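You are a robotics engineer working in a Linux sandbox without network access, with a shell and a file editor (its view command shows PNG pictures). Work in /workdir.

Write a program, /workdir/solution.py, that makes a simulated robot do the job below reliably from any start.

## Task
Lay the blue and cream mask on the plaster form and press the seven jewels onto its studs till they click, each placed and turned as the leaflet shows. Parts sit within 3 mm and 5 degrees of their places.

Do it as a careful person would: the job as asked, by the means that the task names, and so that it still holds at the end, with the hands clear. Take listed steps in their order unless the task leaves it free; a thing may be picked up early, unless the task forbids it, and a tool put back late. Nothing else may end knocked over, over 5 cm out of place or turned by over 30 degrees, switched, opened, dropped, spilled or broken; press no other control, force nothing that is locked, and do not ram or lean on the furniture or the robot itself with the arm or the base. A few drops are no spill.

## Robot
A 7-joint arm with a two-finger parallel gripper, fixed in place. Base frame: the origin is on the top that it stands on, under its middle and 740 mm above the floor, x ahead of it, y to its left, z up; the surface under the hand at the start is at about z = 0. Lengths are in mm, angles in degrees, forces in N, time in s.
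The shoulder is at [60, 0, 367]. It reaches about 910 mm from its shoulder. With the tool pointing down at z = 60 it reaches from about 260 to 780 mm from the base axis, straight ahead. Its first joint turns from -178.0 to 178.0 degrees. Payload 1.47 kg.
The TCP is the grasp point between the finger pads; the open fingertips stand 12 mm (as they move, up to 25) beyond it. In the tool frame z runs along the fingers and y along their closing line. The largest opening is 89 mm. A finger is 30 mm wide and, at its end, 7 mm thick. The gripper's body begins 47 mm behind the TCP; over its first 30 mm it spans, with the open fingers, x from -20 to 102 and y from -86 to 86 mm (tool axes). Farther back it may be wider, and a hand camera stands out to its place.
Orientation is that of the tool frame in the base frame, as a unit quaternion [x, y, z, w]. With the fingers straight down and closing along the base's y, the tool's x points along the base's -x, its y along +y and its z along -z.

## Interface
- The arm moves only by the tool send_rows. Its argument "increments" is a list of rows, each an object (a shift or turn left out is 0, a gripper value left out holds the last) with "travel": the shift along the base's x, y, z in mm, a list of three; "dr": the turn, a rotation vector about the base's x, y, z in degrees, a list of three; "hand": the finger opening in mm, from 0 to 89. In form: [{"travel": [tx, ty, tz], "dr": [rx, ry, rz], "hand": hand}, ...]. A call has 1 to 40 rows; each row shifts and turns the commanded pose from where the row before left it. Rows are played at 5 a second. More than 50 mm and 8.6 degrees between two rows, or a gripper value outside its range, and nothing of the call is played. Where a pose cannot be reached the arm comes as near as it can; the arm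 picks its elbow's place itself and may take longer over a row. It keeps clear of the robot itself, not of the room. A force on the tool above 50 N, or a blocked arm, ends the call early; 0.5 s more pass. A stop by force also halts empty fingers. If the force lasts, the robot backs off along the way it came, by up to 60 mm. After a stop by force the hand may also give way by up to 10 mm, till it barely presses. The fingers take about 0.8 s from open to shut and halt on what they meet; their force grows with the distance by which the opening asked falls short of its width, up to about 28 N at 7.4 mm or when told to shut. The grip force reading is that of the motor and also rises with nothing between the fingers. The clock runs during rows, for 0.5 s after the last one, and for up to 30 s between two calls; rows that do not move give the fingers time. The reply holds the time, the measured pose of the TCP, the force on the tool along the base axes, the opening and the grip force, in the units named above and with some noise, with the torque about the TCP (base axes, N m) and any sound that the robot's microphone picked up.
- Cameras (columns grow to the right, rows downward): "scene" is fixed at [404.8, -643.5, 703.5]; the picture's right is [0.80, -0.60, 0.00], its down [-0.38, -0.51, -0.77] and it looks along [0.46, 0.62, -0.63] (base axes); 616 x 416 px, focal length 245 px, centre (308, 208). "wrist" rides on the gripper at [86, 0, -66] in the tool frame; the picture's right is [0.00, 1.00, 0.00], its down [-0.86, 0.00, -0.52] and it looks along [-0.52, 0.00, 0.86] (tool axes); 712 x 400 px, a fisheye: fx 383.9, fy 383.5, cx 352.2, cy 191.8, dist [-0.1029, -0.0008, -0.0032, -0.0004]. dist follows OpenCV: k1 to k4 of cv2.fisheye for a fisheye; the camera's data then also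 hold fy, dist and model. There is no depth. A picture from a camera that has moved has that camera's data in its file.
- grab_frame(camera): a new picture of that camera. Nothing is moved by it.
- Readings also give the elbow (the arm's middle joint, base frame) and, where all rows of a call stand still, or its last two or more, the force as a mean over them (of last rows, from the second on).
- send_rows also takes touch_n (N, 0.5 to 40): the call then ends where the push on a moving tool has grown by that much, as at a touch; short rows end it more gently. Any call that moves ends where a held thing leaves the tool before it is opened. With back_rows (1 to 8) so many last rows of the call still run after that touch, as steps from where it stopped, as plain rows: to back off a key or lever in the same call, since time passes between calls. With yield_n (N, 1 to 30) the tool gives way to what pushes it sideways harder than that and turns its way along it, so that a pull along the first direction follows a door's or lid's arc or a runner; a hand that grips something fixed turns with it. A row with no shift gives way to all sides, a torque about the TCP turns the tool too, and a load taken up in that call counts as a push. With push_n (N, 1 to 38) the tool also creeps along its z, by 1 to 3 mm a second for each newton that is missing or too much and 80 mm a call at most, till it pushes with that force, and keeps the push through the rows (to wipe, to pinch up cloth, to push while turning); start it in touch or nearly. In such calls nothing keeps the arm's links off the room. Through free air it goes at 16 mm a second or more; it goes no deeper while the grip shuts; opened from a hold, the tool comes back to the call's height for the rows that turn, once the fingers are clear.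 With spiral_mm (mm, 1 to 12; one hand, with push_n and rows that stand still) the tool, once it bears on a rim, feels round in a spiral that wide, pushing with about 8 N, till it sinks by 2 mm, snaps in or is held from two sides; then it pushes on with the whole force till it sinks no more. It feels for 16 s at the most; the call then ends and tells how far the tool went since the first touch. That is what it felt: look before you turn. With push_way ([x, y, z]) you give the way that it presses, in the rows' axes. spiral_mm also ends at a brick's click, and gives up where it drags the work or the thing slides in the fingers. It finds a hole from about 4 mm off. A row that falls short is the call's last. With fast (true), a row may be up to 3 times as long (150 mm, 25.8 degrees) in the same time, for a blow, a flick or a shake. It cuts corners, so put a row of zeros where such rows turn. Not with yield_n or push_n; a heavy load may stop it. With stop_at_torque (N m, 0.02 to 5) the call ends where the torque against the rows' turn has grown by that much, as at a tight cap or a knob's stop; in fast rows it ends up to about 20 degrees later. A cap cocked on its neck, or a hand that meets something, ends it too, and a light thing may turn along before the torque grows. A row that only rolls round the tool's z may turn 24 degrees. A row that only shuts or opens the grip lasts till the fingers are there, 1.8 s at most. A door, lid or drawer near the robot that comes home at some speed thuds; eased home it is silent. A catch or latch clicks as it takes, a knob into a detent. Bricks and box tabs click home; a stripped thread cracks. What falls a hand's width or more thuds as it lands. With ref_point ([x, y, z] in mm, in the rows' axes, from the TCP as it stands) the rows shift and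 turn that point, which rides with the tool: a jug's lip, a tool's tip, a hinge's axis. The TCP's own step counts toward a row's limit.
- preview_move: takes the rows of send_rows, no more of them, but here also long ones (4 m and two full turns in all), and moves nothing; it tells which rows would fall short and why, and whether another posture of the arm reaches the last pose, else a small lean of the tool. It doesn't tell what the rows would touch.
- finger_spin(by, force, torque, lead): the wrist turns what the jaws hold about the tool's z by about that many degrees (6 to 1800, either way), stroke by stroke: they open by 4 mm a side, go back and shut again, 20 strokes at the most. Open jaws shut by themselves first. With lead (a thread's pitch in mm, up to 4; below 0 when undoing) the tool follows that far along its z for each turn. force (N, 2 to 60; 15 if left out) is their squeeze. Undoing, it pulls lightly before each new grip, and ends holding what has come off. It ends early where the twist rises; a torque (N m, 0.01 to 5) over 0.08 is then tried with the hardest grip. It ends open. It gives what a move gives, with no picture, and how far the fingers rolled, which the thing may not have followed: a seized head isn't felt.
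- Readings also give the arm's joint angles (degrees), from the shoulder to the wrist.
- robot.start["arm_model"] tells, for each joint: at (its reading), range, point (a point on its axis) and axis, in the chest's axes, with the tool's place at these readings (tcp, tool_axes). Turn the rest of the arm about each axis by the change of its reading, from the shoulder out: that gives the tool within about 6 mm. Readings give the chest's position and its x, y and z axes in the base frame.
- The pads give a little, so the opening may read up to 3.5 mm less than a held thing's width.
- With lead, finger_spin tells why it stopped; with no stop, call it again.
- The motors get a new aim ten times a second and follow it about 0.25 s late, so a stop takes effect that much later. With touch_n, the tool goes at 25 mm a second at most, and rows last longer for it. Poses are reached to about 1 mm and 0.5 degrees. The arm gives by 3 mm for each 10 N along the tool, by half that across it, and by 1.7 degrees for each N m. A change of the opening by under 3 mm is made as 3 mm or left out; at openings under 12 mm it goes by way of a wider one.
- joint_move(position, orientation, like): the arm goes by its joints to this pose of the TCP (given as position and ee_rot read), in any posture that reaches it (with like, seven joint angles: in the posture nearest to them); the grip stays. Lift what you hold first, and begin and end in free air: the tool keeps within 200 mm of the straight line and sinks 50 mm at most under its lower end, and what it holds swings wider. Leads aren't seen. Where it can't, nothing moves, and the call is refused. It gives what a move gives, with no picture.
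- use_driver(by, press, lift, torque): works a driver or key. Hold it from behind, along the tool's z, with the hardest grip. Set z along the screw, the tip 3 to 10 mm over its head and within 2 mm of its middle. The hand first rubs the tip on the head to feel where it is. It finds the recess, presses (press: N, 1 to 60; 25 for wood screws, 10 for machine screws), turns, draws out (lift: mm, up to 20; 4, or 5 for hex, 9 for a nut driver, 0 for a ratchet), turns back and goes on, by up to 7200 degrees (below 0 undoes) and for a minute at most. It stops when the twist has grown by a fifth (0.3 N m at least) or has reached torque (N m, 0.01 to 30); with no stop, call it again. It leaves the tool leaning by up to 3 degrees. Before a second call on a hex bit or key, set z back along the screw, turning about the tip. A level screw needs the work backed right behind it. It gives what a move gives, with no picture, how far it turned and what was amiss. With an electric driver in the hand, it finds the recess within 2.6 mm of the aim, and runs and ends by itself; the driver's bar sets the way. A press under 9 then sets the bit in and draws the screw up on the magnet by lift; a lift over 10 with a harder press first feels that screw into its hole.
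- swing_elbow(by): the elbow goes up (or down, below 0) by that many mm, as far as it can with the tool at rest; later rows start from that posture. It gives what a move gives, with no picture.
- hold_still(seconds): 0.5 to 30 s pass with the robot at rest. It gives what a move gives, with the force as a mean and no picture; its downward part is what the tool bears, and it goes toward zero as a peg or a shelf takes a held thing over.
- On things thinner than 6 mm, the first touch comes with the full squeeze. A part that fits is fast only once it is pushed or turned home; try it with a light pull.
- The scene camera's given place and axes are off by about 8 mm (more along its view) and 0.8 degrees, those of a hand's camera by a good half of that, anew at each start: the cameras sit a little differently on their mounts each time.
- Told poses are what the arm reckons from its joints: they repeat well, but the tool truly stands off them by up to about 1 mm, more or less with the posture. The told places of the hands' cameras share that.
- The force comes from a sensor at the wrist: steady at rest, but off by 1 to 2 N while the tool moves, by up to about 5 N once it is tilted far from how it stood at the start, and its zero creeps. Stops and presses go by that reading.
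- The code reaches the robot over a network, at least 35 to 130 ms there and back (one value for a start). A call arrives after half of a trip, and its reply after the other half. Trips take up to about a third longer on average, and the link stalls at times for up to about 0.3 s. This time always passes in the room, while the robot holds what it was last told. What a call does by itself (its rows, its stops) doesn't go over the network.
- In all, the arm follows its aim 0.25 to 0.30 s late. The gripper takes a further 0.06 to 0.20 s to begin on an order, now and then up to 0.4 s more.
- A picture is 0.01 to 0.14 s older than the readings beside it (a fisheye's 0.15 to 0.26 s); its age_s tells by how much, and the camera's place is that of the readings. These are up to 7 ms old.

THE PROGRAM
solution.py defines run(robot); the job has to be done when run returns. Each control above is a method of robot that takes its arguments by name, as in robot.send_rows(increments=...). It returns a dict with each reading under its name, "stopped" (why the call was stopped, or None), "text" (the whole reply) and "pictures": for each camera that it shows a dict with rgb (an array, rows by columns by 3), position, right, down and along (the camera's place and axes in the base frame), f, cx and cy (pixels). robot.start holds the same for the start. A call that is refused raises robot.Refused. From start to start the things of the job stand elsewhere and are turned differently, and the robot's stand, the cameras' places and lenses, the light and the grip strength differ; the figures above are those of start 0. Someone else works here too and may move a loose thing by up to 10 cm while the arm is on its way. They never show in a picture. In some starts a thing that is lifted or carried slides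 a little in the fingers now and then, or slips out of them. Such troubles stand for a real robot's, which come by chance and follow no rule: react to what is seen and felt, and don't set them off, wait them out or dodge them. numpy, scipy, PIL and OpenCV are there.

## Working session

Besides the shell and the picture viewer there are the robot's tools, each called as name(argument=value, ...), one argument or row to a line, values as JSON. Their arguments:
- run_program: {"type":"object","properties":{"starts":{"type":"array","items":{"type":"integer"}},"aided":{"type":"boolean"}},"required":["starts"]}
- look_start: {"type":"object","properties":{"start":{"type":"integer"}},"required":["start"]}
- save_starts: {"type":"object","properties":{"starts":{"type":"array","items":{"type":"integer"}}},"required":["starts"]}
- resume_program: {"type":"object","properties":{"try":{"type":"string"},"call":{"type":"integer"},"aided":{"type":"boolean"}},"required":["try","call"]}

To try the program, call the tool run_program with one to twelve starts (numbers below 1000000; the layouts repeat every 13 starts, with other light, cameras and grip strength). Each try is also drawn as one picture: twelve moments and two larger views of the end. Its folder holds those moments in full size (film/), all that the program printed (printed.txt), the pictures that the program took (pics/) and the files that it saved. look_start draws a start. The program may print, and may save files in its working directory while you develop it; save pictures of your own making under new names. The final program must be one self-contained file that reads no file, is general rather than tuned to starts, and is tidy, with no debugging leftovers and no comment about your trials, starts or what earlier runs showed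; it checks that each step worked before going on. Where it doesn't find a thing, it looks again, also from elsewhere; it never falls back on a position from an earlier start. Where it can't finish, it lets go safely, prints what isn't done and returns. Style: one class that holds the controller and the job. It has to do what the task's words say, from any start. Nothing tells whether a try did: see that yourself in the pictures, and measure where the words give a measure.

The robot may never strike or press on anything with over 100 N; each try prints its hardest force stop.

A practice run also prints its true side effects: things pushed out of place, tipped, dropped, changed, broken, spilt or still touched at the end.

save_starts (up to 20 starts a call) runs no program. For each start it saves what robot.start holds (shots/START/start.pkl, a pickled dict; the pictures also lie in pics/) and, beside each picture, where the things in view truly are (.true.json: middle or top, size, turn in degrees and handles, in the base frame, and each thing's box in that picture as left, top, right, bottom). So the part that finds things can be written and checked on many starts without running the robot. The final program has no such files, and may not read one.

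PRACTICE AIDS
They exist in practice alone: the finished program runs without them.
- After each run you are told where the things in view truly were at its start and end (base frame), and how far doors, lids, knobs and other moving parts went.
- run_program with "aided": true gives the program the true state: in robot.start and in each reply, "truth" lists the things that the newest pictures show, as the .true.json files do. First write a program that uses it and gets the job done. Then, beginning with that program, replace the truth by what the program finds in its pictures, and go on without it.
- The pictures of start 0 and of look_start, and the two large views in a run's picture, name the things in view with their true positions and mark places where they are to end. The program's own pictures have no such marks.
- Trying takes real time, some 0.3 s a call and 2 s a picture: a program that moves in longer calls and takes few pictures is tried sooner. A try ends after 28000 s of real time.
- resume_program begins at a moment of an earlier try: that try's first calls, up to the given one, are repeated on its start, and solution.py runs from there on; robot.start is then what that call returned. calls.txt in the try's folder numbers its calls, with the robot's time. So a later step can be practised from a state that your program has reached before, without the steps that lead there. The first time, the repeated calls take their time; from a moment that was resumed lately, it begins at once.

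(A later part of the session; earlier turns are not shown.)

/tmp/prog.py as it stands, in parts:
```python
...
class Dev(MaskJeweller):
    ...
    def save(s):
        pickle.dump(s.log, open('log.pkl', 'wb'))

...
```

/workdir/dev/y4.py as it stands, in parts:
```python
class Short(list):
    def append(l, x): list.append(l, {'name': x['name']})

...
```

run_program(
  starts=[2007],
  aided=true,
)

```text
start 2007: the program ran to its end; ended at 1124 s after 677 calls; force stops 0; side effects: none; picture: runs/055_start2007/film.png
truly, at the start (base frame, mm): plaster face form middle [302.0, 231.0, 37.0], turned -77.0 degrees; blue and cream mask middle [14.0, 276.0, 32.0], turned 6.0 degrees; red teardrop jewel middle [666.0, 295.0, 13.0], turned 111.0 degrees; green pointed jewel middle [187.0, 185.0, 16.0], turned 144.0 degrees; green pointed jewel middle [435.0, 159.0, 13.0], turned 59.0 degrees; purple round jewel middle [554.0, 258.0, 16.0], turned -50.0 degrees; purple round jewel middle [402.0, 288.0, 16.0], turned 36.0 degrees; orange square jewel middle [506.0, 350.0, 16.0], turned -145.0 degrees; orange square jewel middle [589.0, 361.0, 16.0], turned -106.0 degrees; jewel leaflet middle [269.0, 581.0, 133.0], turned 0.0 degrees; jewel project board middle [260.0, 295.0, 5.0], turned 0.0 degrees
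truly, at the end (base frame, mm): plaster face form middle [302.0, 232.0, 37.0], turned -76.0 degrees; blue and cream mask middle [304.0, 232.0, 46.0], turned -77.0 degrees; red teardrop jewel middle [329.0, 238.0, 67.0], turned -77.0 degrees; green pointed jewel middle [330.0, 198.0, 64.0], turned -79.0 degrees; green pointed jewel middle [312.0, 274.0, 64.0], turned -77.0 degrees; purple round jewel middle [336.0, 161.0, 51.0], turned 23.0 degrees; purple round jewel middle [300.0, 311.0, 51.0], turned 93.0 degrees; orange square jewel middle [260.0, 277.0, 61.0], turned -167.0 degrees; orange square jewel middle [285.0, 172.0, 61.0], turned -166.0 degrees; jewel project board middle [260.0, 295.0, 5.0], turned 0.0 degrees; jewel leaflet middle [269.0, 581.0, 133.0], turned 0.0 degrees
Done: the mask is on the form with all seven jewels.
```

```bash
cd /workdir && dev/tr.sh 055 && cat runs/055_start2007/trace.txt | cut -c1-170 | head -150
```

```text
== runs/055_start2007
tow carry put12 | s-0.4 m-0.7/-1 C28 put1 | s-1.2 m-1.4/-2 C19 put0 | s-0.6 m-0.7/-1 C19 | s-1.2 m0.0/0 C28 | s-0.4 m0.0/0 C19 | s-0.2 m1.5/1 C19 | s-0.6 m-0.2/-1 C28
  END {0 t0 z60} {-2 t0 z58} {0 t0 z58} {0 t0 z45} {0 t0 z45} {1 t0 z54} {0 t0 z54} least share 0.55
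[8|3] straighten 
[24|8] find_form [302.1 231.5  11.3] yaw -76.6 tilt 0.5{plaste [302 231  37] y-77 t0}
[26|8] straighten 
[35|11] identify green [186.8 185.2   9.3] yaw 143.7 tilt 3.5 share 0.89 views 3{green  [187 185  16] y144 t0}
[43|13] straighten 
[46|14] identify purple [402.  288.4   9.4] yaw -1.4 tilt 1.5 share 0.75 views 3{purple [402 288  16] y36 t0}
[55|17] identify orange [506.  350.1   8.7] yaw 35.4 tilt 0.7 share 0.90 views 3{orange [506 350  16] y-145 t0}
[64|20] identify orange [589.1 361.2   8.6] yaw 73.9 tilt 0.2 share 0.89 views 3{orange [589 361  16] y-106 t0}
[73|23] identify red [664.4 297.3   5.9] yaw 110.7 tilt 33.0 share 0.82 views 3{red te [666 295  13] y111 t32}
[82|26] identify purple [554.  258.5   9.2] yaw 0.4 tilt 2.2 share 0.75 views 3{purple [554 258  16] y-50 t0}
[91|29] identify green [435.4 163.8   7.5] yaw 59.2 tilt 39.3 share 0.87 views 3{green  [435 159  13] y59 t38}
[96|30] straighten 
[102|32] find_mask [ 14.  276.   10.3] yaw 5.9 tilt 0.3{blue a [ 14 276  32] y6 t0} 0.94
[107|33] measure_mask moved [ 0.1 -0.2  0.1] [ 0.  -0.1  0. ] 0.91
[114|33] take True want 4.0 got 5.0
[118|33] tow_mask True [ 29.1 303.6  10.3] yaw 6.0 tilt 0.1
[129|36] find_mask [ 26.9 299.6  10.3] yaw 6.2 tilt 0.3{blue a [ 27 299  32] y6 t0} 0.91
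[132|37] measure_mask moved [0.5 0.1 0.2] [-0.  -0.1 -0. ] 0.78
[139|37] take True want 77.5 got 76.6
[143|38] measure_mask moved [ 1.5 -0.   0.4] [-0.  -0.1 -0.3] 0.73
[151|38] carry_mask height 6 form agreement 0.66
[160|41] find_mask [303.8 231.9  24.3] yaw -76.5 tilt 0.1{blue a [304 231  46] y-76 t0} 0.93
[160|41] follow_form rel seat [ 0.2  0.3 -0.7] [-0.2  0.1  0. ]
[160|41] plan_righting red tilt 33 hand 3 pitch -32
[172|42] take True want 21.0 got 20.8
   let go at tilt, fall, off (12, 0.2, -39.1) [179.  384.6  11.6] yaw -175.1 tilt 12.1 hand 20
[192|46] identify red [178.8 385.4   9.4] yaw -171.8 tilt 1.7 share 0.77 views 3{red te [180 382  16] y-173 t0}
[194|46] straighten 
[204|47] take True want 20.9 got 20.8
[210|49] measure_mask moved [-0.3 -0.5  0.2] [ 0.   0.  -0.1] 0.92
[210|49] slide 0.0 [-3.1  2.7 20.4] y119 t0 > [-3.1  1.7 20.4] y120 t0
[217] press seat False t:-7.7 t:-2.3 10:-0.3 3:-0.4 -> [-0.7 -0.4 -0.4] [-0.2 -0.1  0.4]
[225|50] measure_mask moved [ 0.1 -0.3  0.1] [-0. -0. -0.] 1.00
[225|50] check_fit misfit 0: 0.2/-0.7 {-1 t0 z62}
[230|51] measure_mask moved [-0.3 -0.7  0.1] [ 0.1 -0.  -0. ] 0.95
[241] press top True t:-6.5 t:-0.4 10:-0.3 19:-0.1 28:0.8! 19:0.7 10:0.6 3:0.5 -> [-0.8 -0.3  0.5] [0.1 0.1 0. ]
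[253|54] find_mask [303.7 232.   24.1] yaw -76.4 tilt 0.3{blue a [304 232  46] y-76 t0} 0.88
[253|54] follow_form rel seat [ 0.9  0.2 -1. ] [-0.5  0.6 -0.1]
[253|54] inspect {-1 t0 z60} least share 0.68
[253|54] plan_righting green tilt 0 hand 8 pitch 8
[265|55] take True want 17.0 got 16.8
   let go at tilt, fall, off (1, 1.3, -39.7) [178.6 385.6  10.4] yaw -114.8 tilt 0.5 hand 8
[285|59] identify green [177.8 386.1   9.1] yaw 64.8 tilt 1.8 share 0.87 views 3{green  [178 386  16] y-116 t0}
[295|60] take True want 17.0 got 16.8
[301|62] measure_mask moved [-0.5 -0.1  0.1] [-0.1 -0.1 -0.1] 0.83
[301|62] slide 0.0 [ 0.3  0.1 21.6] y179 t0 > [-0.2 -0.4 22.1] y179 t1
[308] press seat False t:-7.5 t:-1.6 10:-1.3 3:-1.2 -> [-0.3 -0.4 -1.2] [-0.2  0.3  0.3]
[316|63] measure_mask moved [-0.2 -0.2  0.1] [-0.  -0.1 -0.1] 0.95
[316|63] check_fit misfit 1: 0.5/-1.4 {-2 t0 z59}
[321|64] measure_mask moved [-0.4 -0.3  0.1] [-0.  -0.1 -0.1] 0.92
[330] press top True t:-6.6 t:-0.9 10:-0.7 19:0.4! 10:0.4 3:0.2 -> [-0.6 -1.2  0.2] [0.2 0.  0.2]
[342|67] find_mask [303.8 231.7  24.5] yaw -76.4 tilt 0.2{blue a [304 232  46] y-76 t0} 0.94
[342|67] follow_form rel seat [ 0.2  0.3 -0.8] [-0.4  0.2  0. ]
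[342|67] inspect {-1 t0 z60} {-3 t0 z58} least share 0.68
[342|67] plan_righting green tilt 39 hand 39 pitch -0
[354|68] take True want 17.2 got 17.5
   let go at tilt, fall, off (0, 0.1, -40.0) [459.5 205.    9.1] yaw -168.1 tilt 0.2 hand 0
[374|72] identify green [459.8 205.2   8.9] yaw 13.2 tilt 0.7 share 0.86 views 3{green  [460 205  16] y-167 t0}
[384|73] take True want 17.0 got 16.8
[390|75] measure_mask moved [-1.  -0.3  0. ] [-0.   0.  -0.1] 0.90
[390|75] slide 0.0 [-0.1  0.7 23.3] y180 t0 > [-0.2 -0.1 23.6] y-179 t0
[397] press seat False t:-6.9 t:-0.8 10:-0.4 3:-0.6 -> [-0.2 -0.4 -0.6] [ 0.2 -0.4  0. ]
[405|76] measure_mask moved [-0.2 -0.2  0.1] [-0.   0.  -0.1] 0.95
[405|76] check_fit misfit 2: 0.4/-0.7 {-1 t0 z59}
[411|77] measure_mask moved [-0.9 -0.5  0. ] [-0.   0.  -0.1] 0.98
[420] press top True t:-6.3 t:-0.7 10:-0.4 19:0.7! 10:0.6 3:0.8 -> [-1.3 -1.4  0.8] [ 0.3 -0.1  0.1]
[432|80] find_mask [303.8 232.1  24.1] yaw -76.4 tilt 0.2{blue a [304 232  46] y-76 t0} 0.89
[432|80] follow_form rel seat [-0.   0.2 -0.8] [-0.5  0.   0. ]
[432|80] inspect {-1 t0 z60} {-3 t0 z58} {-1 t0 z58} least share 0.68
[444|81] take True want 19.0 got 18.8
[450|83] measure_mask moved [-0.5  0.   0.1] [-0.1 -0.2 -0.1] 0.76
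[450|83] slide 0.0 [ 2.6  0.6 20.4] y-82 t0 > [ 2.9 -0.1 20.3] y-81 t0
[457] press seat False t:-8.1 t:-1.3 10:-1.0 3:-1.2 -> [-0.8 -0.8 -1.2] [-0.3  0.2  0.1]
[465|84] measure_mask moved [-0.2 -0.2  0.1] [-0.  -0.1 -0.2] 0.90
[465|84] check_fit misfit 3: 0.3/0.0 {0 t0 z46}
[469|84] straighten 
[472|85] measure_mask moved [-0.3 -0.1  0.1] [-0.  -0.1 -0.2] 0.98
[483] press top True t:-6.3 t:-0.8 10:-0.4 19:-0.1 28:0.7! 19:0.6 10:0.4 3:0.3 -> [-0.9 -0.3  0.3] [0.4 0.2 0.1]
[495|88] find_mask [303.3 232.   24.2] yaw -76.3 tilt 0.6{blue a [304 232  46] y-76 t0} 0.85
[495|88] follow_form rel seat [-0.   0.1 -1. ] [-1.1  0.2 -0.1]
[495|88] inspect {-1 t0 z60} {-3 t0 z58} {-1 t0 z58} {0 t0 z45} least share 0.55
[507|89] take True want 19.0 got 18.8
[513|91] measure_mask moved [-1.3 -0.1  0. ] [-0.   0.  -0.3] 0.75
[513|91] slide 0.0 [-3.6  0.2 21.4] y-10 t0 > [-3.  -0.3 21.3] y-10 t0
[520] press seat False t:-7.1 t:-2.9 10:-0.5 3:-0.4 -> [-1.  -0.2 -0.4] [-0.3 -0.3 -0.1]
[528|92] measure_mask moved [-0.3  0.1  0.1] [-0.   0.  -0.3] 0.90
[528|92] check_fit misfit 4: 0.4/0.0 {0 t0 z46}
[533|93] measure_mask moved [-1.2 -0.3  0. ] [-0.   0.  -0.5] 0.89
[542] press top True t:-6.4 t:-0.6 10:-0.3 19:1.1! 10:0.9 3:0.8 -> [-0.6 -1.2  0.8] [-0.1  0.1  0.3]
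[554|96] find_mask [303.7 232.3  24.5] yaw -76.5 tilt 0.3{blue a [304 232  46] y-77 t0} 0.92
[554|96] follow_form rel seat [ 0.2  0.3 -0.8] [-0.6  0.1  0. ]
[554|96] inspect {0 t0 z60} {-2 t0 z58} {0 t0 z58} {0 t0 z45} {0 t0 z45} least share 0.55
[558|96] straighten 
[568|97] take True want 16.0 got 16.5
[574|99] measure_mask moved [-0.4  0.6  0. ] [ 0. -0. -0.] 0.86
[574|99] slide 0.0 [ 5.1  0.  20.7] y180 t0 > [ 5.5  0.3 21.3] y-180 t1
[581] press seat False t:-6.7 t:-0.3 10:0.0 3:-0.2 -> [-0.   0.7 -0.2] [ 0.3 -0.   0. ]
[589|100] measure_mask moved [-0.1  0.1  0. ] [ 0.  -0.1 -0.2] 0.95
[589|100] check_fit misfit 5: 0.5/1.5 {1 t0 z55}
[594|101] measure_mask moved [-0.3  0.4  0. ] [ 0.   0.  -0.2] 0.91
[603] press top True t:-6.4 t:0.1 10:0.4 19:1.4! 10:1.3 3:1.3 -> [-1.1 -0.1  1.3] [-0.4  0.2 -0.2]
[615|104] find_mask [303.7 232.4  24.1] yaw -76.6 tilt 0.2{blue a [304 232  46] y-76 t0} 0.92
[615|104] follow_form rel seat [-0.3  0.6 -1. ] [ 0.4 -0.2  0. ]
[615|104] inspect {-1 t0 z60} {-3 t0 z58} {-1 t0 z58} {0 t0 z45} {0 t0 z45} {0 t0 z54} least share 0.58
[627|105] take True want 16.0 got 16.5
[633|107] measure_mask moved [0.2 0.3 0.1] [-0.1  0.1  0. ] 0.81
[633|107] slide 0.0 [ 1.4  0.  21.1] y180 t0 > [ 1.9  0.5 21.3] y180 t0
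[640] press seat False t:-8.0 t:-0.8 10:-0.5 3:-0.6 -> [ 0.1  0.1 -0.6] [0.  0.1 0.1]
[648|108] measure_mask moved [-0.1  0.2  0.1] [-0.1  0.   0.1] 0.92
[648|108] check_fit misfit 6: 0.5/-0.2 {-1 t0 z55}
[653|109] measure_mask moved [-0.2  0.5  0.1] [-0.1  0.   0.2] 0.93
[664] press top True t:-7.7 t:-0.5 10:-0.5 19:-0.1 28:1.1! 19:0.9 10:0.8 3:0.8 -> [-1.1 -0.6  0.8] [-0.5 -0.2  0.2]
[676|112] find_mask [303.8 232.6  24.1] yaw -76.4 tilt 0.3{blue a [304 232  46] y-77 t0} 0.85
[676|112] follow_form rel seat [-0.1  0.8 -1. ] [0.4 0.1 0.1]
[676|112] inspect {0 t0 z60} {-2 t0 z58} {0 t0 z58} {0 t0 z45} {0 t0 z45} {1 t0 z54} {0 t0 z54} least share 0.55
```

```bash
cd /workdir && python3 - <<'F'
import difflib
def load(p):
    out=[];t0=0
    for l in open(p):
        n,t,_,name=l.split()[:4]; out.append((int(n),float(t),round(float(t)-t0,1),name)); t0=float(t)
    return out
a=load('runs/054_start2007/calls.txt'); b=load('runs/055_start2007/calls.txt')
sm=difflib.SequenceMatcher(None,[x[3] for x in a],[x[3] for x in b],autojunk=False)
for op in sm.get_opcodes():
    if op[0]!='equal': print(op, [(x[2],x[3][:4]) for x in a[op[1]:op[2]]][:12], [(x[2],x[3][:4]) for x in b[op[3]:op[4]]][:12])
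print(a[-1],b[-1])
F
ls runs/054_start2007/pics | head -20; ls runs/054_start2007/pics | wc -l; cat runs/054_start2007/pics/$(ls runs/054_start2007/pics | grep json | sed -n 5p)
```

```text
('insert', 0, 0, 0, 35) [] [(5.6, 'send'), (1.1, 'hold'), (0.1, 'grab'), (2.5, 'send'), (1.2, 'hold'), (0.1, 'grab'), (1.7, 'send'), (1.6, 'join'), (3.1, 'send'), (1.1, 'hold'), (0.1, 'grab'), (7.9, 'send')]
('delete', 60, 72, 95, 95) [(1.2, 'hold'), (0.1, 'grab'), (7.8, 'send'), (1.1, 'hold'), (0.1, 'grab'), (3.5, 'send'), (1.2, 'hold'), (0.1, 'grab'), (4.9, 'send'), (1.2, 'hold'), (0.1, 'grab'), (2.3, 'send')] []
('delete', 73, 117, 96, 96) [(4.1, 'send'), (1.1, 'hold'), (0.1, 'grab'), (8.2, 'send'), (1.1, 'hold'), (0.2, 'grab'), (10.1, 'send'), (1.2, 'hold'), (0.1, 'grab'), (7.1, 'send'), (1.1, 'hold'), (0.1, 'grab')] []
('insert', 199, 199, 178, 181) [] [(0.8, 'send'), (0.9, 'send'), (1.2, 'send')]
('insert', 211, 211, 193, 195) [] [(1.4, 'join'), (4.1, 'send')]
('insert', 213, 213, 197, 199) [] [(1.3, 'send'), (1.9, 'send')]
('delete', 242, 244, 228, 228) [(2.7, 'join'), (2.3, 'send')] []
('insert', 271, 271, 255, 285) [] [(2.3, 'send'), (1.2, 'hold'), (0.1, 'grab'), (1.3, 'send'), (1.9, 'send'), (0.9, 'send'), (0.8, 'send'), (0.8, 'send'), (1.3, 'send'), (1.1, 'hold'), (1.7, 'send'), (4.5, 'send')]
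('delete', 395, 437, 409, 409) [(1.1, 'send'), (1.8, 'send'), (0.9, 'send'), (0.8, 'send'), (0.9, 'send'), (1.2, 'send'), (1.1, 'hold'), (0.9, 'send'), (1.0, 'send'), (1.2, 'hold'), (1.6, 'send'), (1.7, 'send')] []
('insert', 497, 497, 469, 591) [] [(2.3, 'send'), (1.1, 'hold'), (0.2, 'grab'), (2.9, 'send'), (0.9, 'send'), (0.9, 'send'), (0.8, 'send'), (2.4, 'send'), (2.3, 'send'), (2.2, 'send'), (2.3, 'send'), (1.6, 'send')]
('delete', 580, 582, 674, 674) [(1.9, 'join'), (3.5, 'send')] []
('delete', 585, 687, 677, 677) [(1.1, 'hold'), (6.0, 'send'), (1.1, 'hold'), (0.1, 'grab'), (1.3, 'send'), (1.8, 'send'), (0.9, 'send'), (0.8, 'send'), (0.9, 'send'), (1.3, 'send'), (1.1, 'hold'), (1.1, 'hold')] []
(687, 1143.3, 2.8, 'send_rows') (677, 1123.6, 2.8, 'send_rows')
000_scene.json
000_scene.png
000_wrist.json
000_wrist.png
004_wrist.json
004_wrist.png
007_wrist.json
007_wrist.png
014_wrist.json
014_wrist.png
018_wrist.json
018_wrist.png
022_wrist.json
022_wrist.png
026_wrist.json
026_wrist.png
030_wrist.json
030_wrist.png
034_wrist.json
034_wrist.png
226
{"position": [80.0, 329.9, 469.7], "right": [0.9983, -0.0584, 0.0045], "down": [-0.0586, -0.9967, 0.0554], "along": [0.0013, -0.0556, -0.9984], "f": 383.9, "cx": 352.2, "cy": 191.8, "fy": 383.5, "dist": [-0.1029, -0.0008, -0.0032, -0.0004], "model": "fisheye", "age_s": 0.239}
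```

```bash
cd /workdir && python3 - <<'F'
import json,glob,os
import numpy as np
for r in ('054_start2007','055_start2007'):
    print(r)
    for f in sorted(glob.glob(f'runs/{r}/pics/*_wrist.json'))[:62]:
        j=json.load(open(f)); p=np.array(j['position']); a=np.array(j['along']); hit=p+a*(15-p[2])/a[2]
        print('  ',os.path.basename(f)[:3], np.int32(p), 'looks at', np.int32(hit[:2]))
F
sed -n 1,140p runs/054_start2007/calls.txt | awk '{printf "%s:%s:%s  ", $1,$2,substr($4,1,4)} END {print ""}'
```

```text
054_start2007
   000 [321 343 423] looks at [569 343]
   004 [446 229 469] looks at [551 291]
   007 [263 293 469] looks at [265 290]
   014 [ 80 329 469] looks at [ 80 304]
   018 [296 232 267] looks at [296 231]
   022 [168 198 226] looks at [313 235]
   026 [329 103 227] looks at [292 245]
   030 [425 264 226] looks at [283 227]
   034 [400 286 179] looks at [401 287]
   038 [473 350 149] looks at [402 289]
   042 [339 363 149] looks at [400 290]
   046 [505 351 179] looks at [505 351]
   050 [470 261 148] looks at [505 349]
   054 [592 315 149] looks at [506 350]
   058 [588 361 179] looks at [588 360]
   062 [548 275 149] looks at [589 359]
   066 [502 402 149] looks at [587 361]
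   070 [664 298 179] looks at [665 298]
   074 [760 289 149] looks at [667 296]
   078 [658 202 149] looks at [665 295]
   081 [554 258 178] looks at [554 259]
   085 [473 310 150] looks at [553 259]
   088 [603 340 148] looks at [555 260]
   092 [434 161 180] looks at [435 161]
   098 [409 137 149] looks at [499 111]
   102 [475  19 148] looks at [501 109]
   106 [133 187 172] looks at [184 183]
   110 [272 227 149] looks at [188 185]
   113 [272 226 148] looks at [188 186]
   117 [  9 275 232] looks at [ 11 274]
   120 [123 295 197] looks at [  0 272]
   124 [-38 235 223] looks at [ 14 277]
   130 [128 262 174] looks at [ 41 301]
   146 [ 12 277 234] looks at [ 12 276]
   150 [121 235 198] looks at [  1 280]
   153 [125 295 198] looks at [  0 273]
   159 [  1 375 174] looks at [ 59 297]
   176 [ 38 303 236] looks at [ 38 303]
   179 [153 310 198] looks at [ 24 301]
   183 [ 89 406 200] looks at [ 34 290]
   186 [ 46 293 173] looks at [ 76 294]
   198 [297 232 176] looks at [304 202]
   210 [301 232 249] looks at [303 231]
   213 [412 199 212] looks at [280 238]
   216 [269 120 213] looks at [309 252]
   222 [777 305 122] looks at [694 299]
   233 [526 240 144] looks at [486 219]
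   241 [458 205 179] looks at [458 206]
   244 [377 258 149] looks at [457 207]
   248 [407 127 150] looks at [458 207]
   251 [538 239 140] looks at [468 210]
   258 [540 238 101] looks at [491 219]
   263 [240 261 168] looks at [330 235]
   278 [325 237 209] looks at [326 237]
   286 [242 262 204] looks at [352 228]
   304 [303 231 248] looks at [304 232]
   307 [386 311 212] looks at [286 217]
   310 [383 148 211] looks at [288 248]
   316 [532 185 134] looks at [508 117]
   325 [531 186  94] looks at [515 140]
   329 [309 282 164] looks at [331 193]
   345 [328 198 207] looks at [330 198]
055_start2007
   000 [321 343 423] looks at [569 343]
   004 [447 229 469] looks at [551 290]
   007 [263 292 469] looks at [266 292]
   014 [ 81 329 468] looks at [ 77 304]
   018 [299 232 268] looks at [301 231]
   022 [426 194 226] looks at [285 235]
   026 [264 104 227] looks at [306 248]
   031 [171 199 227] looks at [315 235]
   037 [133 187 170] looks at [184 183]
   041 [271 226 149] looks at [187 186]
   044 [271 225 149] looks at [187 185]
   048 [399 288 179] looks at [401 287]
   052 [493 304 149] looks at [401 287]
   058 [417 194 149] looks at [400 285]
   062 [504 351 179] looks at [505 351]
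   066 [416 385 149] looks at [504 350]
   070 [540 437 149] looks at [505 350]
   073 [586 362 179] looks at [586 361]
   077 [494 354 149] looks at [588 361]
   081 [594 266 148] looks at [588 359]
   084 [665 296 179] looks at [665 296]
   088 [571 303 148] looks at [665 296]
   091 [673 392 149] looks at [667 297]
   095 [554 260 179] looks at [555 260]
   098 [632 205 149] looks at [553 255]
   102 [501 175 149] looks at [552 255]
   105 [434 162 179] looks at [434 161]
   109 [522 199 149] looks at [436 161]
   112 [397 248 150] looks at [434 161]
   116 [ 11 274 233] looks at [ 12 274]
   122 [125 294 196] looks at [  1 272]
   125 [-35 235 224] looks at [ 17 278]
   131 [129 263 174] looks at [ 41 301]
   149 [ 28 304 235] looks at [ 28 303]
   153 [133 257 198] looks at [ 17 309]
   156 [ 75 409 198] looks at [ 23 291]
   159 [199 311 113] looks at [ 78 297]
   171 [331  76 120] looks at [302 202]
   183 [303 232 249] looks at [304 232]
   187 [386 312 212] looks at [286 215]
   190 [223 315 213] looks at [319 215]
   195 [764 293 132] looks at [689 297]
   207 [196 443 155] looks at [187 417]
   218 [178 386 179] looks at [178 385]
   221 [ 85 364 150] looks at [177 386]
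   225 [199 294 149] looks at [178 386]
   230 [211 466 141] looks at [181 395]
   240 [211 466 101] looks at [191 417]
   244 [242 262 166] looks at [330 235]
   260 [325 237 211] looks at [325 237]
   265 [242 263 203] looks at [352 229]
   284 [303 233 248] looks at [304 231]
   287 [329 119 211] looks at [296 253]
   290 [414 259 213] looks at [281 226]
   295 [279 137 129] looks at [197 180]
   307 [208 478 115] looks at [184 400]
   317 [177 385 179] looks at [178 385]
   321 [240 315 149] looks at [177 384]
   324 [106 321 149] looks at [175 384]
   327 [212 465 142] looks at [181 395]
   337 [213 464 103] looks at [191 415]
   341 [309 282 164] looks at [330 194]
1:5.6:send  2:6.7:hold  3:6.9:grab  4:9.4:send  5:10.5:hold  6:10.6:grab  7:12.2:send  8:13.7:join  9:17.0:send  10:18.1:hold  11:18.2:grab  12:25.7:send  13:26.8:hold  14:26.9:grab  15:30.6:send  16:31.8:hold  17:31.9:grab  18:40.1:send  19:41.2:hold  20:41.3:grab  21:44.9:send  22:46.0:hold  23:46.1:grab  24:50.4:send  25:51.5:hold  26:51.6:grab  27:56.5:send  28:57.6:hold  29:57.8:grab  30:61.3:send  31:62.4:hold  32:62.6:grab  33:66.6:send  34:67.7:hold  35:67.8:grab  36:75.7:send  37:76.8:hold  38:77.0:grab  39:80.5:send  40:81.6:hold  41:81.8:grab  42:85.8:send  43:86.9:hold  44:87.1:grab  45:91.0:send  46:92.1:hold  47:92.2:grab  48:100.4:send  49:101.5:hold  50:101.6:grab  51:105.7:send  52:106.8:hold  53:107.0:grab  54:111.7:send  55:112.8:hold  56:112.9:grab  57:116.5:send  58:117.6:hold  59:117.7:grab  60:121.6:send  61:122.8:hold  62:122.9:grab  63:130.7:send  64:131.8:hold  65:131.9:grab  66:135.4:send  67:136.6:hold  68:136.7:grab  69:141.6:send  70:142.8:hold  71:142.9:grab  72:145.2:send  73:151.2:join  74:155.3:send  75:156.4:hold  76:156.5:grab  77:164.7:send  78:165.8:hold  79:166.0:grab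  80:176.1:send  81:177.3:hold  82:177.4:grab  83:184.5:send  84:185.6:hold  85:185.7:grab  86:187.1:send  87:188.2:hold  88:188.3:grab  89:196.7:send  90:197.8:hold  91:197.9:grab  92:205.0:send  93:206.1:hold  94:206.2:grab  95:212.8:send  96:213.9:hold  97:214.0:grab  98:217.5:send  99:218.6:hold  100:226.1:send  101:227.2:hold  102:227.4:grab  103:228.5:send  104:230.4:send  105:231.2:send  106:232.1:send  107:232.9:send  108:234.2:send  109:235.3:hold  110:236.6:send  111:237.7:hold  112:239.1:send  113:240.6:send  114:241.7:hold  115:249.5:send  116:250.6:hold  117:250.7:grab  118:259.0:send  119:260.1:hold  120:260.2:grab  121:262.2:send  122:263.3:hold  123:263.4:grab  124:266.5:send  125:267.6:hold  126:272.6:send  127:273.7:hold  128:273.8:grab  129:275.0:send  130:276.8:send  131:277.7:send  132:278.5:send  133:279.4:send  134:280.6:send  135:281.8:hold  136:285.1:send  137:286.1:send  138:287.2:hold  139:288.7:send  140:290.4:send  
```

```bash
cd /workdir && python3 - <<'F'
from PIL import Image
names=['004','088','092','098','130','159']
ims=[Image.open(f'runs/054_start2007/pics/{n}_wrist.png').convert('RGB') for n in names]
W,H=ims[0].size
s=Image.new('RGB',(W*2,H*3))
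for i,m in enumerate(ims): s.paste(m,((i%2)*W,(i//2)*H))
s.save('dev/c11_a.png')
F
cat > solution.py <<'F'
def run(robot):
    print({k: v for k, v in robot.start.items() if k in ("time", "stopped", "position", "contact_force", "gripper_width", "text")})
F
```

```text
(no output)
```

View /workdir/dev/c11_a.png

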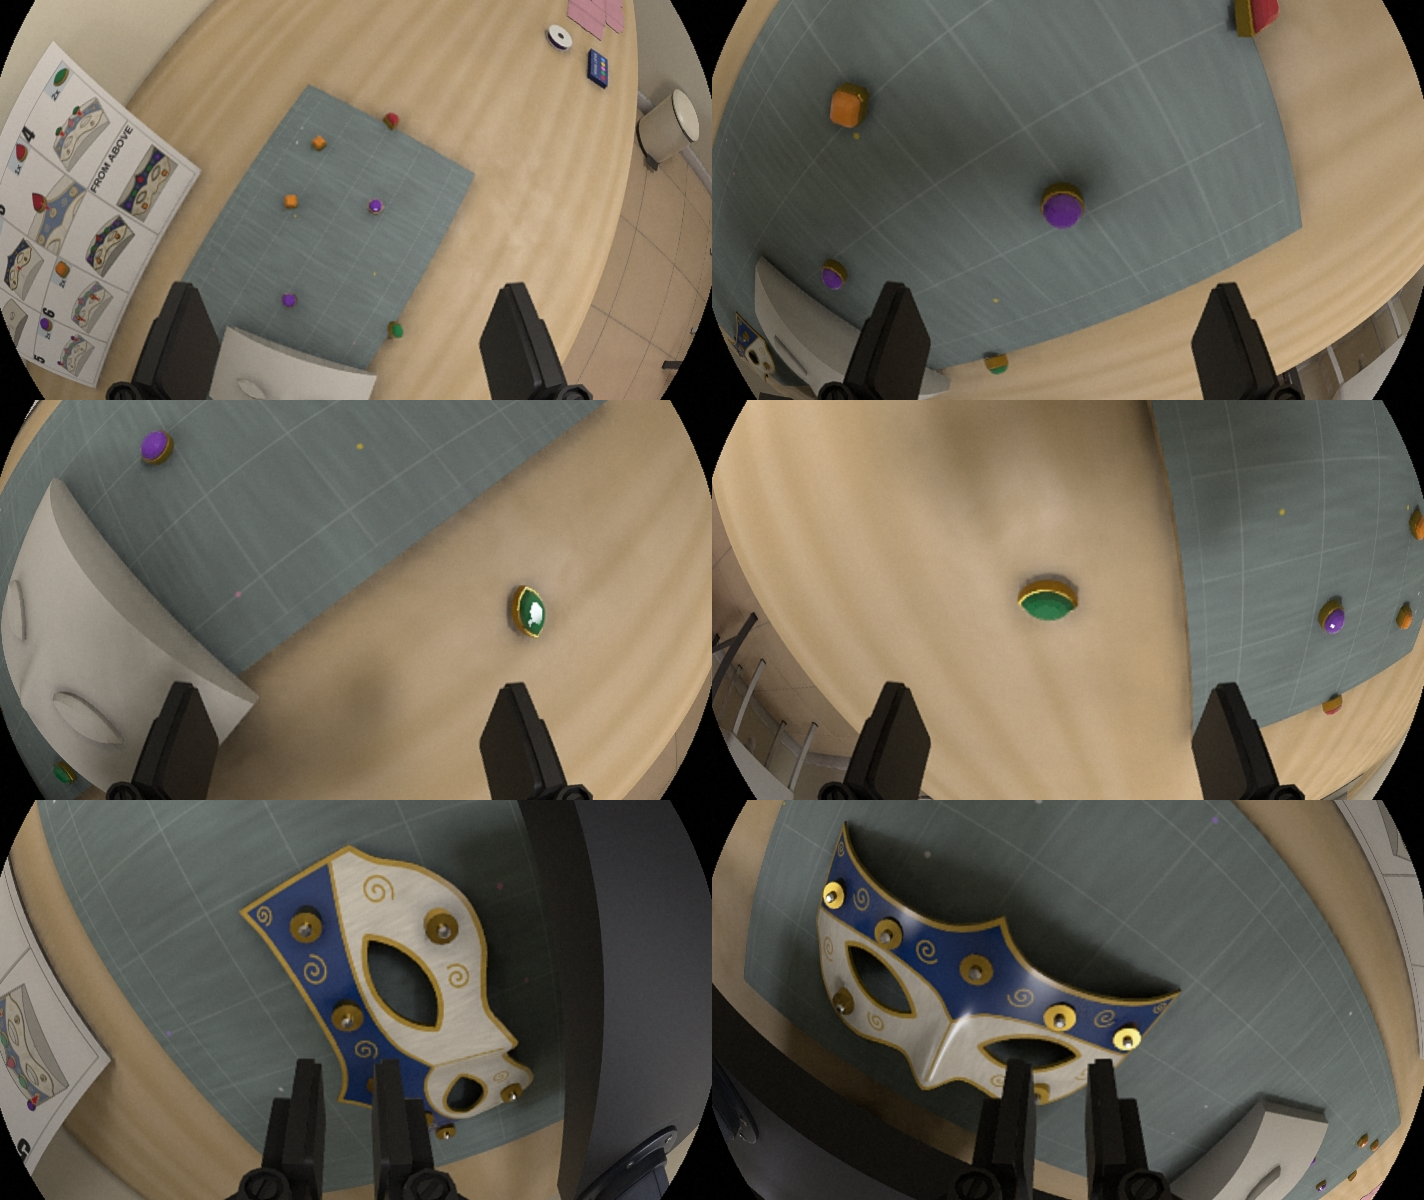

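resume_program(
  try="054_start2007",
  call=140,
  aided=true,
)

```text
start 2007: the program ran to its end; ended at 290 s after 0 calls; force stops 1, the hardest at 50 N; side effects: none; picture: runs/056_start2007/film.png
truly, at the start (base frame, mm): plaster face form middle [302.0, 231.0, 37.0], turned -77.0 degrees; blue and cream mask middle [14.0, 276.0, 32.0], turned 6.0 degrees; red teardrop jewel middle [666.0, 295.0, 13.0], turned 111.0 degrees; green pointed jewel middle [187.0, 185.0, 16.0], turned 144.0 degrees; green pointed jewel middle [435.0, 159.0, 13.0], turned 59.0 degrees; purple round jewel middle [554.0, 258.0, 16.0], turned -50.0 degrees; purple round jewel middle [402.0, 288.0, 16.0], turned 36.0 degrees; orange square jewel middle [506.0, 350.0, 16.0], turned -145.0 degrees; orange square jewel middle [589.0, 361.0, 16.0], turned -106.0 degrees; jewel leaflet middle [269.0, 581.0, 133.0], turned 0.0 degrees; jewel project board middle [260.0, 295.0, 5.0], turned 0.0 degrees
truly, at the end (base frame, mm): plaster face form middle [302.0, 231.0, 37.0], turned -77.0 degrees; blue and cream mask middle [35.0, 298.0, 32.0], turned 6.0 degrees; red teardrop jewel middle [666.0, 295.0, 13.0], turned 111.0 degrees; green pointed jewel middle [187.0, 185.0, 16.0], turned 144.0 degrees; green pointed jewel middle [504.0, 103.0, 7.0], turned 70.0 degrees; purple round jewel middle [554.0, 258.0, 16.0], turned -50.0 degrees; purple round jewel middle [402.0, 288.0, 16.0], turned 36.0 degrees; orange square jewel middle [506.0, 350.0, 16.0], turned -145.0 degrees; orange square jewel middle [589.0, 361.0, 16.0], turned -106.0 degrees; jewel project board middle [260.0, 295.0, 5.0], turned 0.0 degrees; jewel leaflet middle [269.0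, 581.0, 133.0], turned 0.0 degrees
{'stopped': None, 'text': "time: 290.4\nposition: [76.9, 324.4, 110.3]\nee_rot: [0.45, 0.893, 0.002, -0.002]\ncontact_force: [-0.8, 0.7, 0.4]\nmean force: [-0.78, 0.42, 0.41]\nft_torque: [-0.09, -0.11, -0.02]\ngripper_width: 88.8\ngripper_force: 0.1\njoint angles: [109.3, 2.9, -21.5, 159.0, 3.6, 18.0, -42.2]\nelbow: [56.8, 66.1, 657.1]\njoints allow a turn about the tool's z of: [220.0, -130.0]\nchest position: [0.1, 0.2, 367.0]\nchest axes: [[1.0, 0.0, 0.0], [0.0, 1.0, 0.0], [0.0, 0.0, 1.0]]\nstops so far: 1, the hardest at 50 N", 'time': 290.4, 'position': [76.9, 324.4, 110.3], 'contact_force': [-0.8, 0.7, 0.4], 'gripper_width': 88.8}
```

resume_program(
  try="054_start2007",
  call=108,
  aided=true,
)

```text
start 2007: the program ran to its end; ended at 234 s after 0 calls; force stops 0; side effects: jw mask is still touched; picture: runs/057_start2007/film.png
truly, at the start (base frame, mm): plaster face form middle [302.0, 231.0, 37.0], turned -77.0 degrees; blue and cream mask middle [14.0, 276.0, 32.0], turned 6.0 degrees; red teardrop jewel middle [666.0, 295.0, 13.0], turned 111.0 degrees; green pointed jewel middle [187.0, 185.0, 16.0], turned 144.0 degrees; green pointed jewel middle [435.0, 159.0, 13.0], turned 59.0 degrees; purple round jewel middle [554.0, 258.0, 16.0], turned -50.0 degrees; purple round jewel middle [402.0, 288.0, 16.0], turned 36.0 degrees; orange square jewel middle [506.0, 350.0, 16.0], turned -145.0 degrees; orange square jewel middle [589.0, 361.0, 16.0], turned -106.0 degrees; jewel leaflet middle [269.0, 581.0, 133.0], turned 0.0 degrees; jewel project board middle [260.0, 295.0, 5.0], turned 0.0 degrees
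truly, at the end (base frame, mm): plaster face form middle [302.0, 231.0, 37.0], turned -77.0 degrees; blue and cream mask middle [14.0, 277.0, 32.0], turned 6.0 degrees; red teardrop jewel middle [666.0, 295.0, 13.0], turned 111.0 degrees; green pointed jewel middle [187.0, 185.0, 16.0], turned 144.0 degrees; green pointed jewel middle [504.0, 103.0, 7.0], turned 70.0 degrees; purple round jewel middle [554.0, 258.0, 16.0], turned -50.0 degrees; purple round jewel middle [402.0, 288.0, 16.0], turned 36.0 degrees; orange square jewel middle [506.0, 350.0, 16.0], turned -145.0 degrees; orange square jewel middle [589.0, 361.0, 16.0], turned -106.0 degrees; jewel project board middle [260.0, 295.0, 5.0], turned 0.0 degrees; jewel leaflet middle [269.0, 581.0, 133.0], turned 0.0 degrees
{'stopped': None, 'text': "time: 234.2\nposition: [50.8, 298.0, 71.0]\nee_rot: [0.978, -0.208, -0.001, -0.001]\ncontact_force: [-0.5, -0.3, 3.6]\nmean force: [-0.61, 0.03, 2.45]\nft_torque: [-0.04, -0.05, -0.01]\ngripper_width: 0.0\ngripper_force: 22.5\njoint angles: [96.3, 9.6, -3.3, 162.9, 4.8, 7.4, 112.3]\nelbow: [51.8, 100.1, 647.1]\njoints allow a turn about the tool's z of: [90.0, -340.0]\nchest position: [0.1, 0.2, 367.0]\nchest axes: [[1.0, 0.0, 0.0], [0.0, 1.0, 0.0], [0.0, 0.0, 1.0]]", 'time': 234.2, 'position': [50.8, 298.0, 71.0], 'contact_force': [-0.5, -0.3, 3.6], 'gripper_width': 0.0}
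```

resume_program(
  try="054_start2007",
  call=100,
  aided=true,
)

```text
start 2007: the program ran to its end; ended at 226 s after 0 calls; force stops 0; side effects: none; picture: runs/058_start2007/film.png
truly, at the start (base frame, mm): plaster face form middle [302.0, 231.0, 37.0], turned -77.0 degrees; blue and cream mask middle [14.0, 276.0, 32.0], turned 6.0 degrees; red teardrop jewel middle [666.0, 295.0, 13.0], turned 111.0 degrees; green pointed jewel middle [187.0, 185.0, 16.0], turned 144.0 degrees; green pointed jewel middle [435.0, 159.0, 13.0], turned 59.0 degrees; purple round jewel middle [554.0, 258.0, 16.0], turned -50.0 degrees; purple round jewel middle [402.0, 288.0, 16.0], turned 36.0 degrees; orange square jewel middle [506.0, 350.0, 16.0], turned -145.0 degrees; orange square jewel middle [589.0, 361.0, 16.0], turned -106.0 degrees; jewel leaflet middle [269.0, 581.0, 133.0], turned 0.0 degrees; jewel project board middle [260.0, 295.0, 5.0], turned 0.0 degrees
truly, at the end (base frame, mm): plaster face form middle [302.0, 231.0, 37.0], turned -77.0 degrees; blue and cream mask middle [14.0, 276.0, 32.0], turned 6.0 degrees; red teardrop jewel middle [666.0, 295.0, 13.0], turned 111.0 degrees; green pointed jewel middle [187.0, 185.0, 16.0], turned 144.0 degrees; green pointed jewel middle [504.0, 103.0, 7.0], turned 70.0 degrees; purple round jewel middle [554.0, 258.0, 16.0], turned -50.0 degrees; purple round jewel middle [402.0, 288.0, 16.0], turned 36.0 degrees; orange square jewel middle [506.0, 350.0, 16.0], turned -145.0 degrees; orange square jewel middle [589.0, 361.0, 16.0], turned -106.0 degrees; jewel project board middle [260.0, 295.0, 5.0], turned 0.0 degrees; jewel leaflet middle [269.0, 581.0, 133.0],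 turned 0.0 degrees
{'stopped': None, 'text': "time: 226.1\nposition: [50.6, 297.5, 109.6]\nee_rot: [0.978, -0.208, 0.0, 0.0]\ncontact_force: [-0.7, 0.0, 0.3]\nft_torque: [0.0, -0.09, 0.0]\ngripper_width: 15.5\ngripper_force: 0.1\njoint angles: [97.7, -1.1, -6.0, 164.0, -0.3, 17.1, 116.1]\nelbow: [59.0, 47.0, 660.9]\njoints allow a turn about the tool's z of: [60.0, -290.0]\nchest position: [0.1, 0.2, 367.0]\nchest axes: [[1.0, 0.0, 0.0], [0.0, 1.0, 0.0], [0.0, 0.0, 1.0]]", 'time': 226.1, 'position': [50.6, 297.5, 109.6], 'contact_force': [-0.7, 0.0, 0.3], 'gripper_width': 15.5}
```

resume_program(
  try="054_start2007",
  call=126,
  aided=true,
)

```text
start 2007: the program ran to its end; ended at 273 s after 0 calls; force stops 0; side effects: none; picture: runs/059_start2007/film.png
truly, at the start (base frame, mm): plaster face form middle [302.0, 231.0, 37.0], turned -77.0 degrees; blue and cream mask middle [14.0, 276.0, 32.0], turned 6.0 degrees; red teardrop jewel middle [666.0, 295.0, 13.0], turned 111.0 degrees; green pointed jewel middle [187.0, 185.0, 16.0], turned 144.0 degrees; green pointed jewel middle [435.0, 159.0, 13.0], turned 59.0 degrees; purple round jewel middle [554.0, 258.0, 16.0], turned -50.0 degrees; purple round jewel middle [402.0, 288.0, 16.0], turned 36.0 degrees; orange square jewel middle [506.0, 350.0, 16.0], turned -145.0 degrees; orange square jewel middle [589.0, 361.0, 16.0], turned -106.0 degrees; jewel leaflet middle [269.0, 581.0, 133.0], turned 0.0 degrees; jewel project board middle [260.0, 295.0, 5.0], turned 0.0 degrees
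truly, at the end (base frame, mm): plaster face form middle [302.0, 231.0, 37.0], turned -77.0 degrees; blue and cream mask middle [17.0, 283.0, 32.0], turned 6.0 degrees; red teardrop jewel middle [666.0, 295.0, 13.0], turned 111.0 degrees; green pointed jewel middle [187.0, 185.0, 16.0], turned 144.0 degrees; green pointed jewel middle [504.0, 103.0, 7.0], turned 70.0 degrees; purple round jewel middle [554.0, 258.0, 16.0], turned -50.0 degrees; purple round jewel middle [402.0, 288.0, 16.0], turned 36.0 degrees; orange square jewel middle [506.0, 350.0, 16.0], turned -145.0 degrees; orange square jewel middle [589.0, 361.0, 16.0], turned -106.0 degrees; jewel project board middle [260.0, 295.0, 5.0], turned 0.0 degrees; jewel leaflet middle [269.0, 581.0, 133.0], turned 0.0 degrees
{'stopped': None, 'text': "time: 272.6\nposition: [53.9, 305.3, 109.3]\nee_rot: [0.45, 0.893, 0.001, 0.0]\ncontact_force: [-1.2, 0.3, 0.2]\nft_torque: [-0.06, -0.14, -0.01]\ngripper_width: 16.5\ngripper_force: 0.1\njoint angles: [108.3, 0.2, -17.1, 162.5, 0.0, 17.3, -35.3]\nelbow: [59.0, 53.0, 659.9]\njoints allow a turn about the tool's z of: [210.0, -140.0]\nchest position: [0.1, 0.2, 367.0]\nchest axes: [[1.0, 0.0, 0.0], [0.0, 1.0, 0.0], [0.0, 0.0, 1.0]]", 'time': 272.6, 'position': [53.9, 305.3, 109.3], 'contact_force': [-1.2, 0.3, 0.2], 'gripper_width': 16.5}
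```

resume_program(
  try="054_start2007",
  call=136,
  aided=true,
)

```text
start 2007: the program ran to its end; ended at 285 s after 0 calls; force stops 1, the hardest at 50 N; side effects: jw mask is still touched; picture: runs/060_start2007/film.png
truly, at the start (base frame, mm): plaster face form middle [302.0, 231.0, 37.0], turned -77.0 degrees; blue and cream mask middle [14.0, 276.0, 32.0], turned 6.0 degrees; red teardrop jewel middle [666.0, 295.0, 13.0], turned 111.0 degrees; green pointed jewel middle [187.0, 185.0, 16.0], turned 144.0 degrees; green pointed jewel middle [435.0, 159.0, 13.0], turned 59.0 degrees; purple round jewel middle [554.0, 258.0, 16.0], turned -50.0 degrees; purple round jewel middle [402.0, 288.0, 16.0], turned 36.0 degrees; orange square jewel middle [506.0, 350.0, 16.0], turned -145.0 degrees; orange square jewel middle [589.0, 361.0, 16.0], turned -106.0 degrees; jewel leaflet middle [269.0, 581.0, 133.0], turned 0.0 degrees; jewel project board middle [260.0, 295.0, 5.0], turned 0.0 degrees
truly, at the end (base frame, mm): plaster face form middle [302.0, 231.0, 37.0], turned -77.0 degrees; blue and cream mask middle [41.0, 302.0, 32.0], turned 6.0 degrees; red teardrop jewel middle [666.0, 295.0, 13.0], turned 111.0 degrees; green pointed jewel middle [187.0, 185.0, 16.0], turned 144.0 degrees; green pointed jewel middle [504.0, 103.0, 7.0], turned 70.0 degrees; purple round jewel middle [554.0, 258.0, 16.0], turned -50.0 degrees; purple round jewel middle [402.0, 288.0, 16.0], turned 36.0 degrees; orange square jewel middle [506.0, 350.0, 16.0], turned -145.0 degrees; orange square jewel middle [589.0, 361.0, 16.0], turned -106.0 degrees; jewel project board middle [260.0, 295.0, 5.0], turned 0.0 degrees; jewel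 leaflet middle [269.0, 581.0, 133.0], turned 0.0 degrees
{'stopped': 'stopped in row 14: the force on the tool passed its limit at 50 N (the readings are from after the stop); the commanded pose is now the measured one', 'text': "time: 285.1\nposition: [77.0, 325.3, 71.0]\nee_rot: [0.45, 0.893, 0.002, -0.002]\ncontact_force: [-0.4, 0.5, 4.0]\nft_torque: [-0.07, -0.12, -0.01]\ngripper_width: 0.0\ngripper_force: 21.6\njoint angles: [104.6, 13.1, -13.5, 157.4, 18.0, 10.1, -52.7]\nelbow: [43.0, 115.0, 640.9]\njoints allow a turn about the tool's z of: [170.0, -190.0]\nchest position: [0.1, 0.2, 367.0]\nchest axes: [[1.0, 0.0, 0.0], [0.0, 1.0, 0.0], [0.0, 0.0, 1.0]]\nstops so far: 1, the hardest at 50 N\nstopped in row 14: the force on the tool passed its limit at 50 N (the readings are from after the stop); the commanded pose is now the measured one", 'time': 285.1, 'position': [77.0, 325.3, 71.0], 'contact_force': [-0.4, 0.5, 4.0], 'gripper_width': 0.0}
```

```bash
cd /workdir && grep -h "want 4.0" runs/*/trace.txt | awk '{print $3,$7}' | sort | uniq -c; grep -l "want 4.0" runs/*/trace.txt | wc -l
cat > solution.py <<'F'
import numpy as np
def run(robot):
    r = robot.start
    def say(tag):
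        print(tag, r['position'], 'F', r['contact_force'], 'w', r['gripper_width'], r['stopped'] and r['stopped'][:70])
    def go(p, stride=4, **k):
        nonlocal r
        d = np.array(p, float) - r['position']; n = max(1, int(np.ceil(np.linalg.norm(d) / stride)))
        r = robot.send_rows(increments=[{'travel': (d / n).tolist()}] * n, **k)
    def grip(w):
        nonlocal r
        robot.send_rows(increments=[{'hand': w}]); r = robot.hold_still(seconds=0.5)
    print([t for t in r.get('truth', []) if 'mask' in t['name']])
    x, y = 50.7, 297.8
    for w in (16, 9):
        grip(w); go([x, y, 77]); say('over')
        go([x, y, 64], 0.7, touch_n=3); say('touch w%d' % w)
        r = robot.hold_still(seconds=0.5); say('  still')
        go([x, y, 80])
    for z in (68.5, 69.0, 69.5, 70.0, 70.5):
        grip(16); go([x, y, 76]); go([x, y, z], 1); go([x, y, z]); go([x, y, z]); say('at %.1f' % z)
        grip(0); say('  shut')
        go([x + 6, y + 10, z], 4, touch_n=8); say('  out')
        go([x, y, z], 4, touch_n=8); say('  back')
        grip(16); say('  open'); go([x, y, 80])
        t = robot.grab_frame(camera='wrist').get('truth', [])
        print('    ', [(m['centre'], m['yaw']) for m in t if 'mask' in m['name']])
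F
```

```text
      4 False 0.0
     34 True 4.8
      8 True 4.9
      1 True 5.0
18
```

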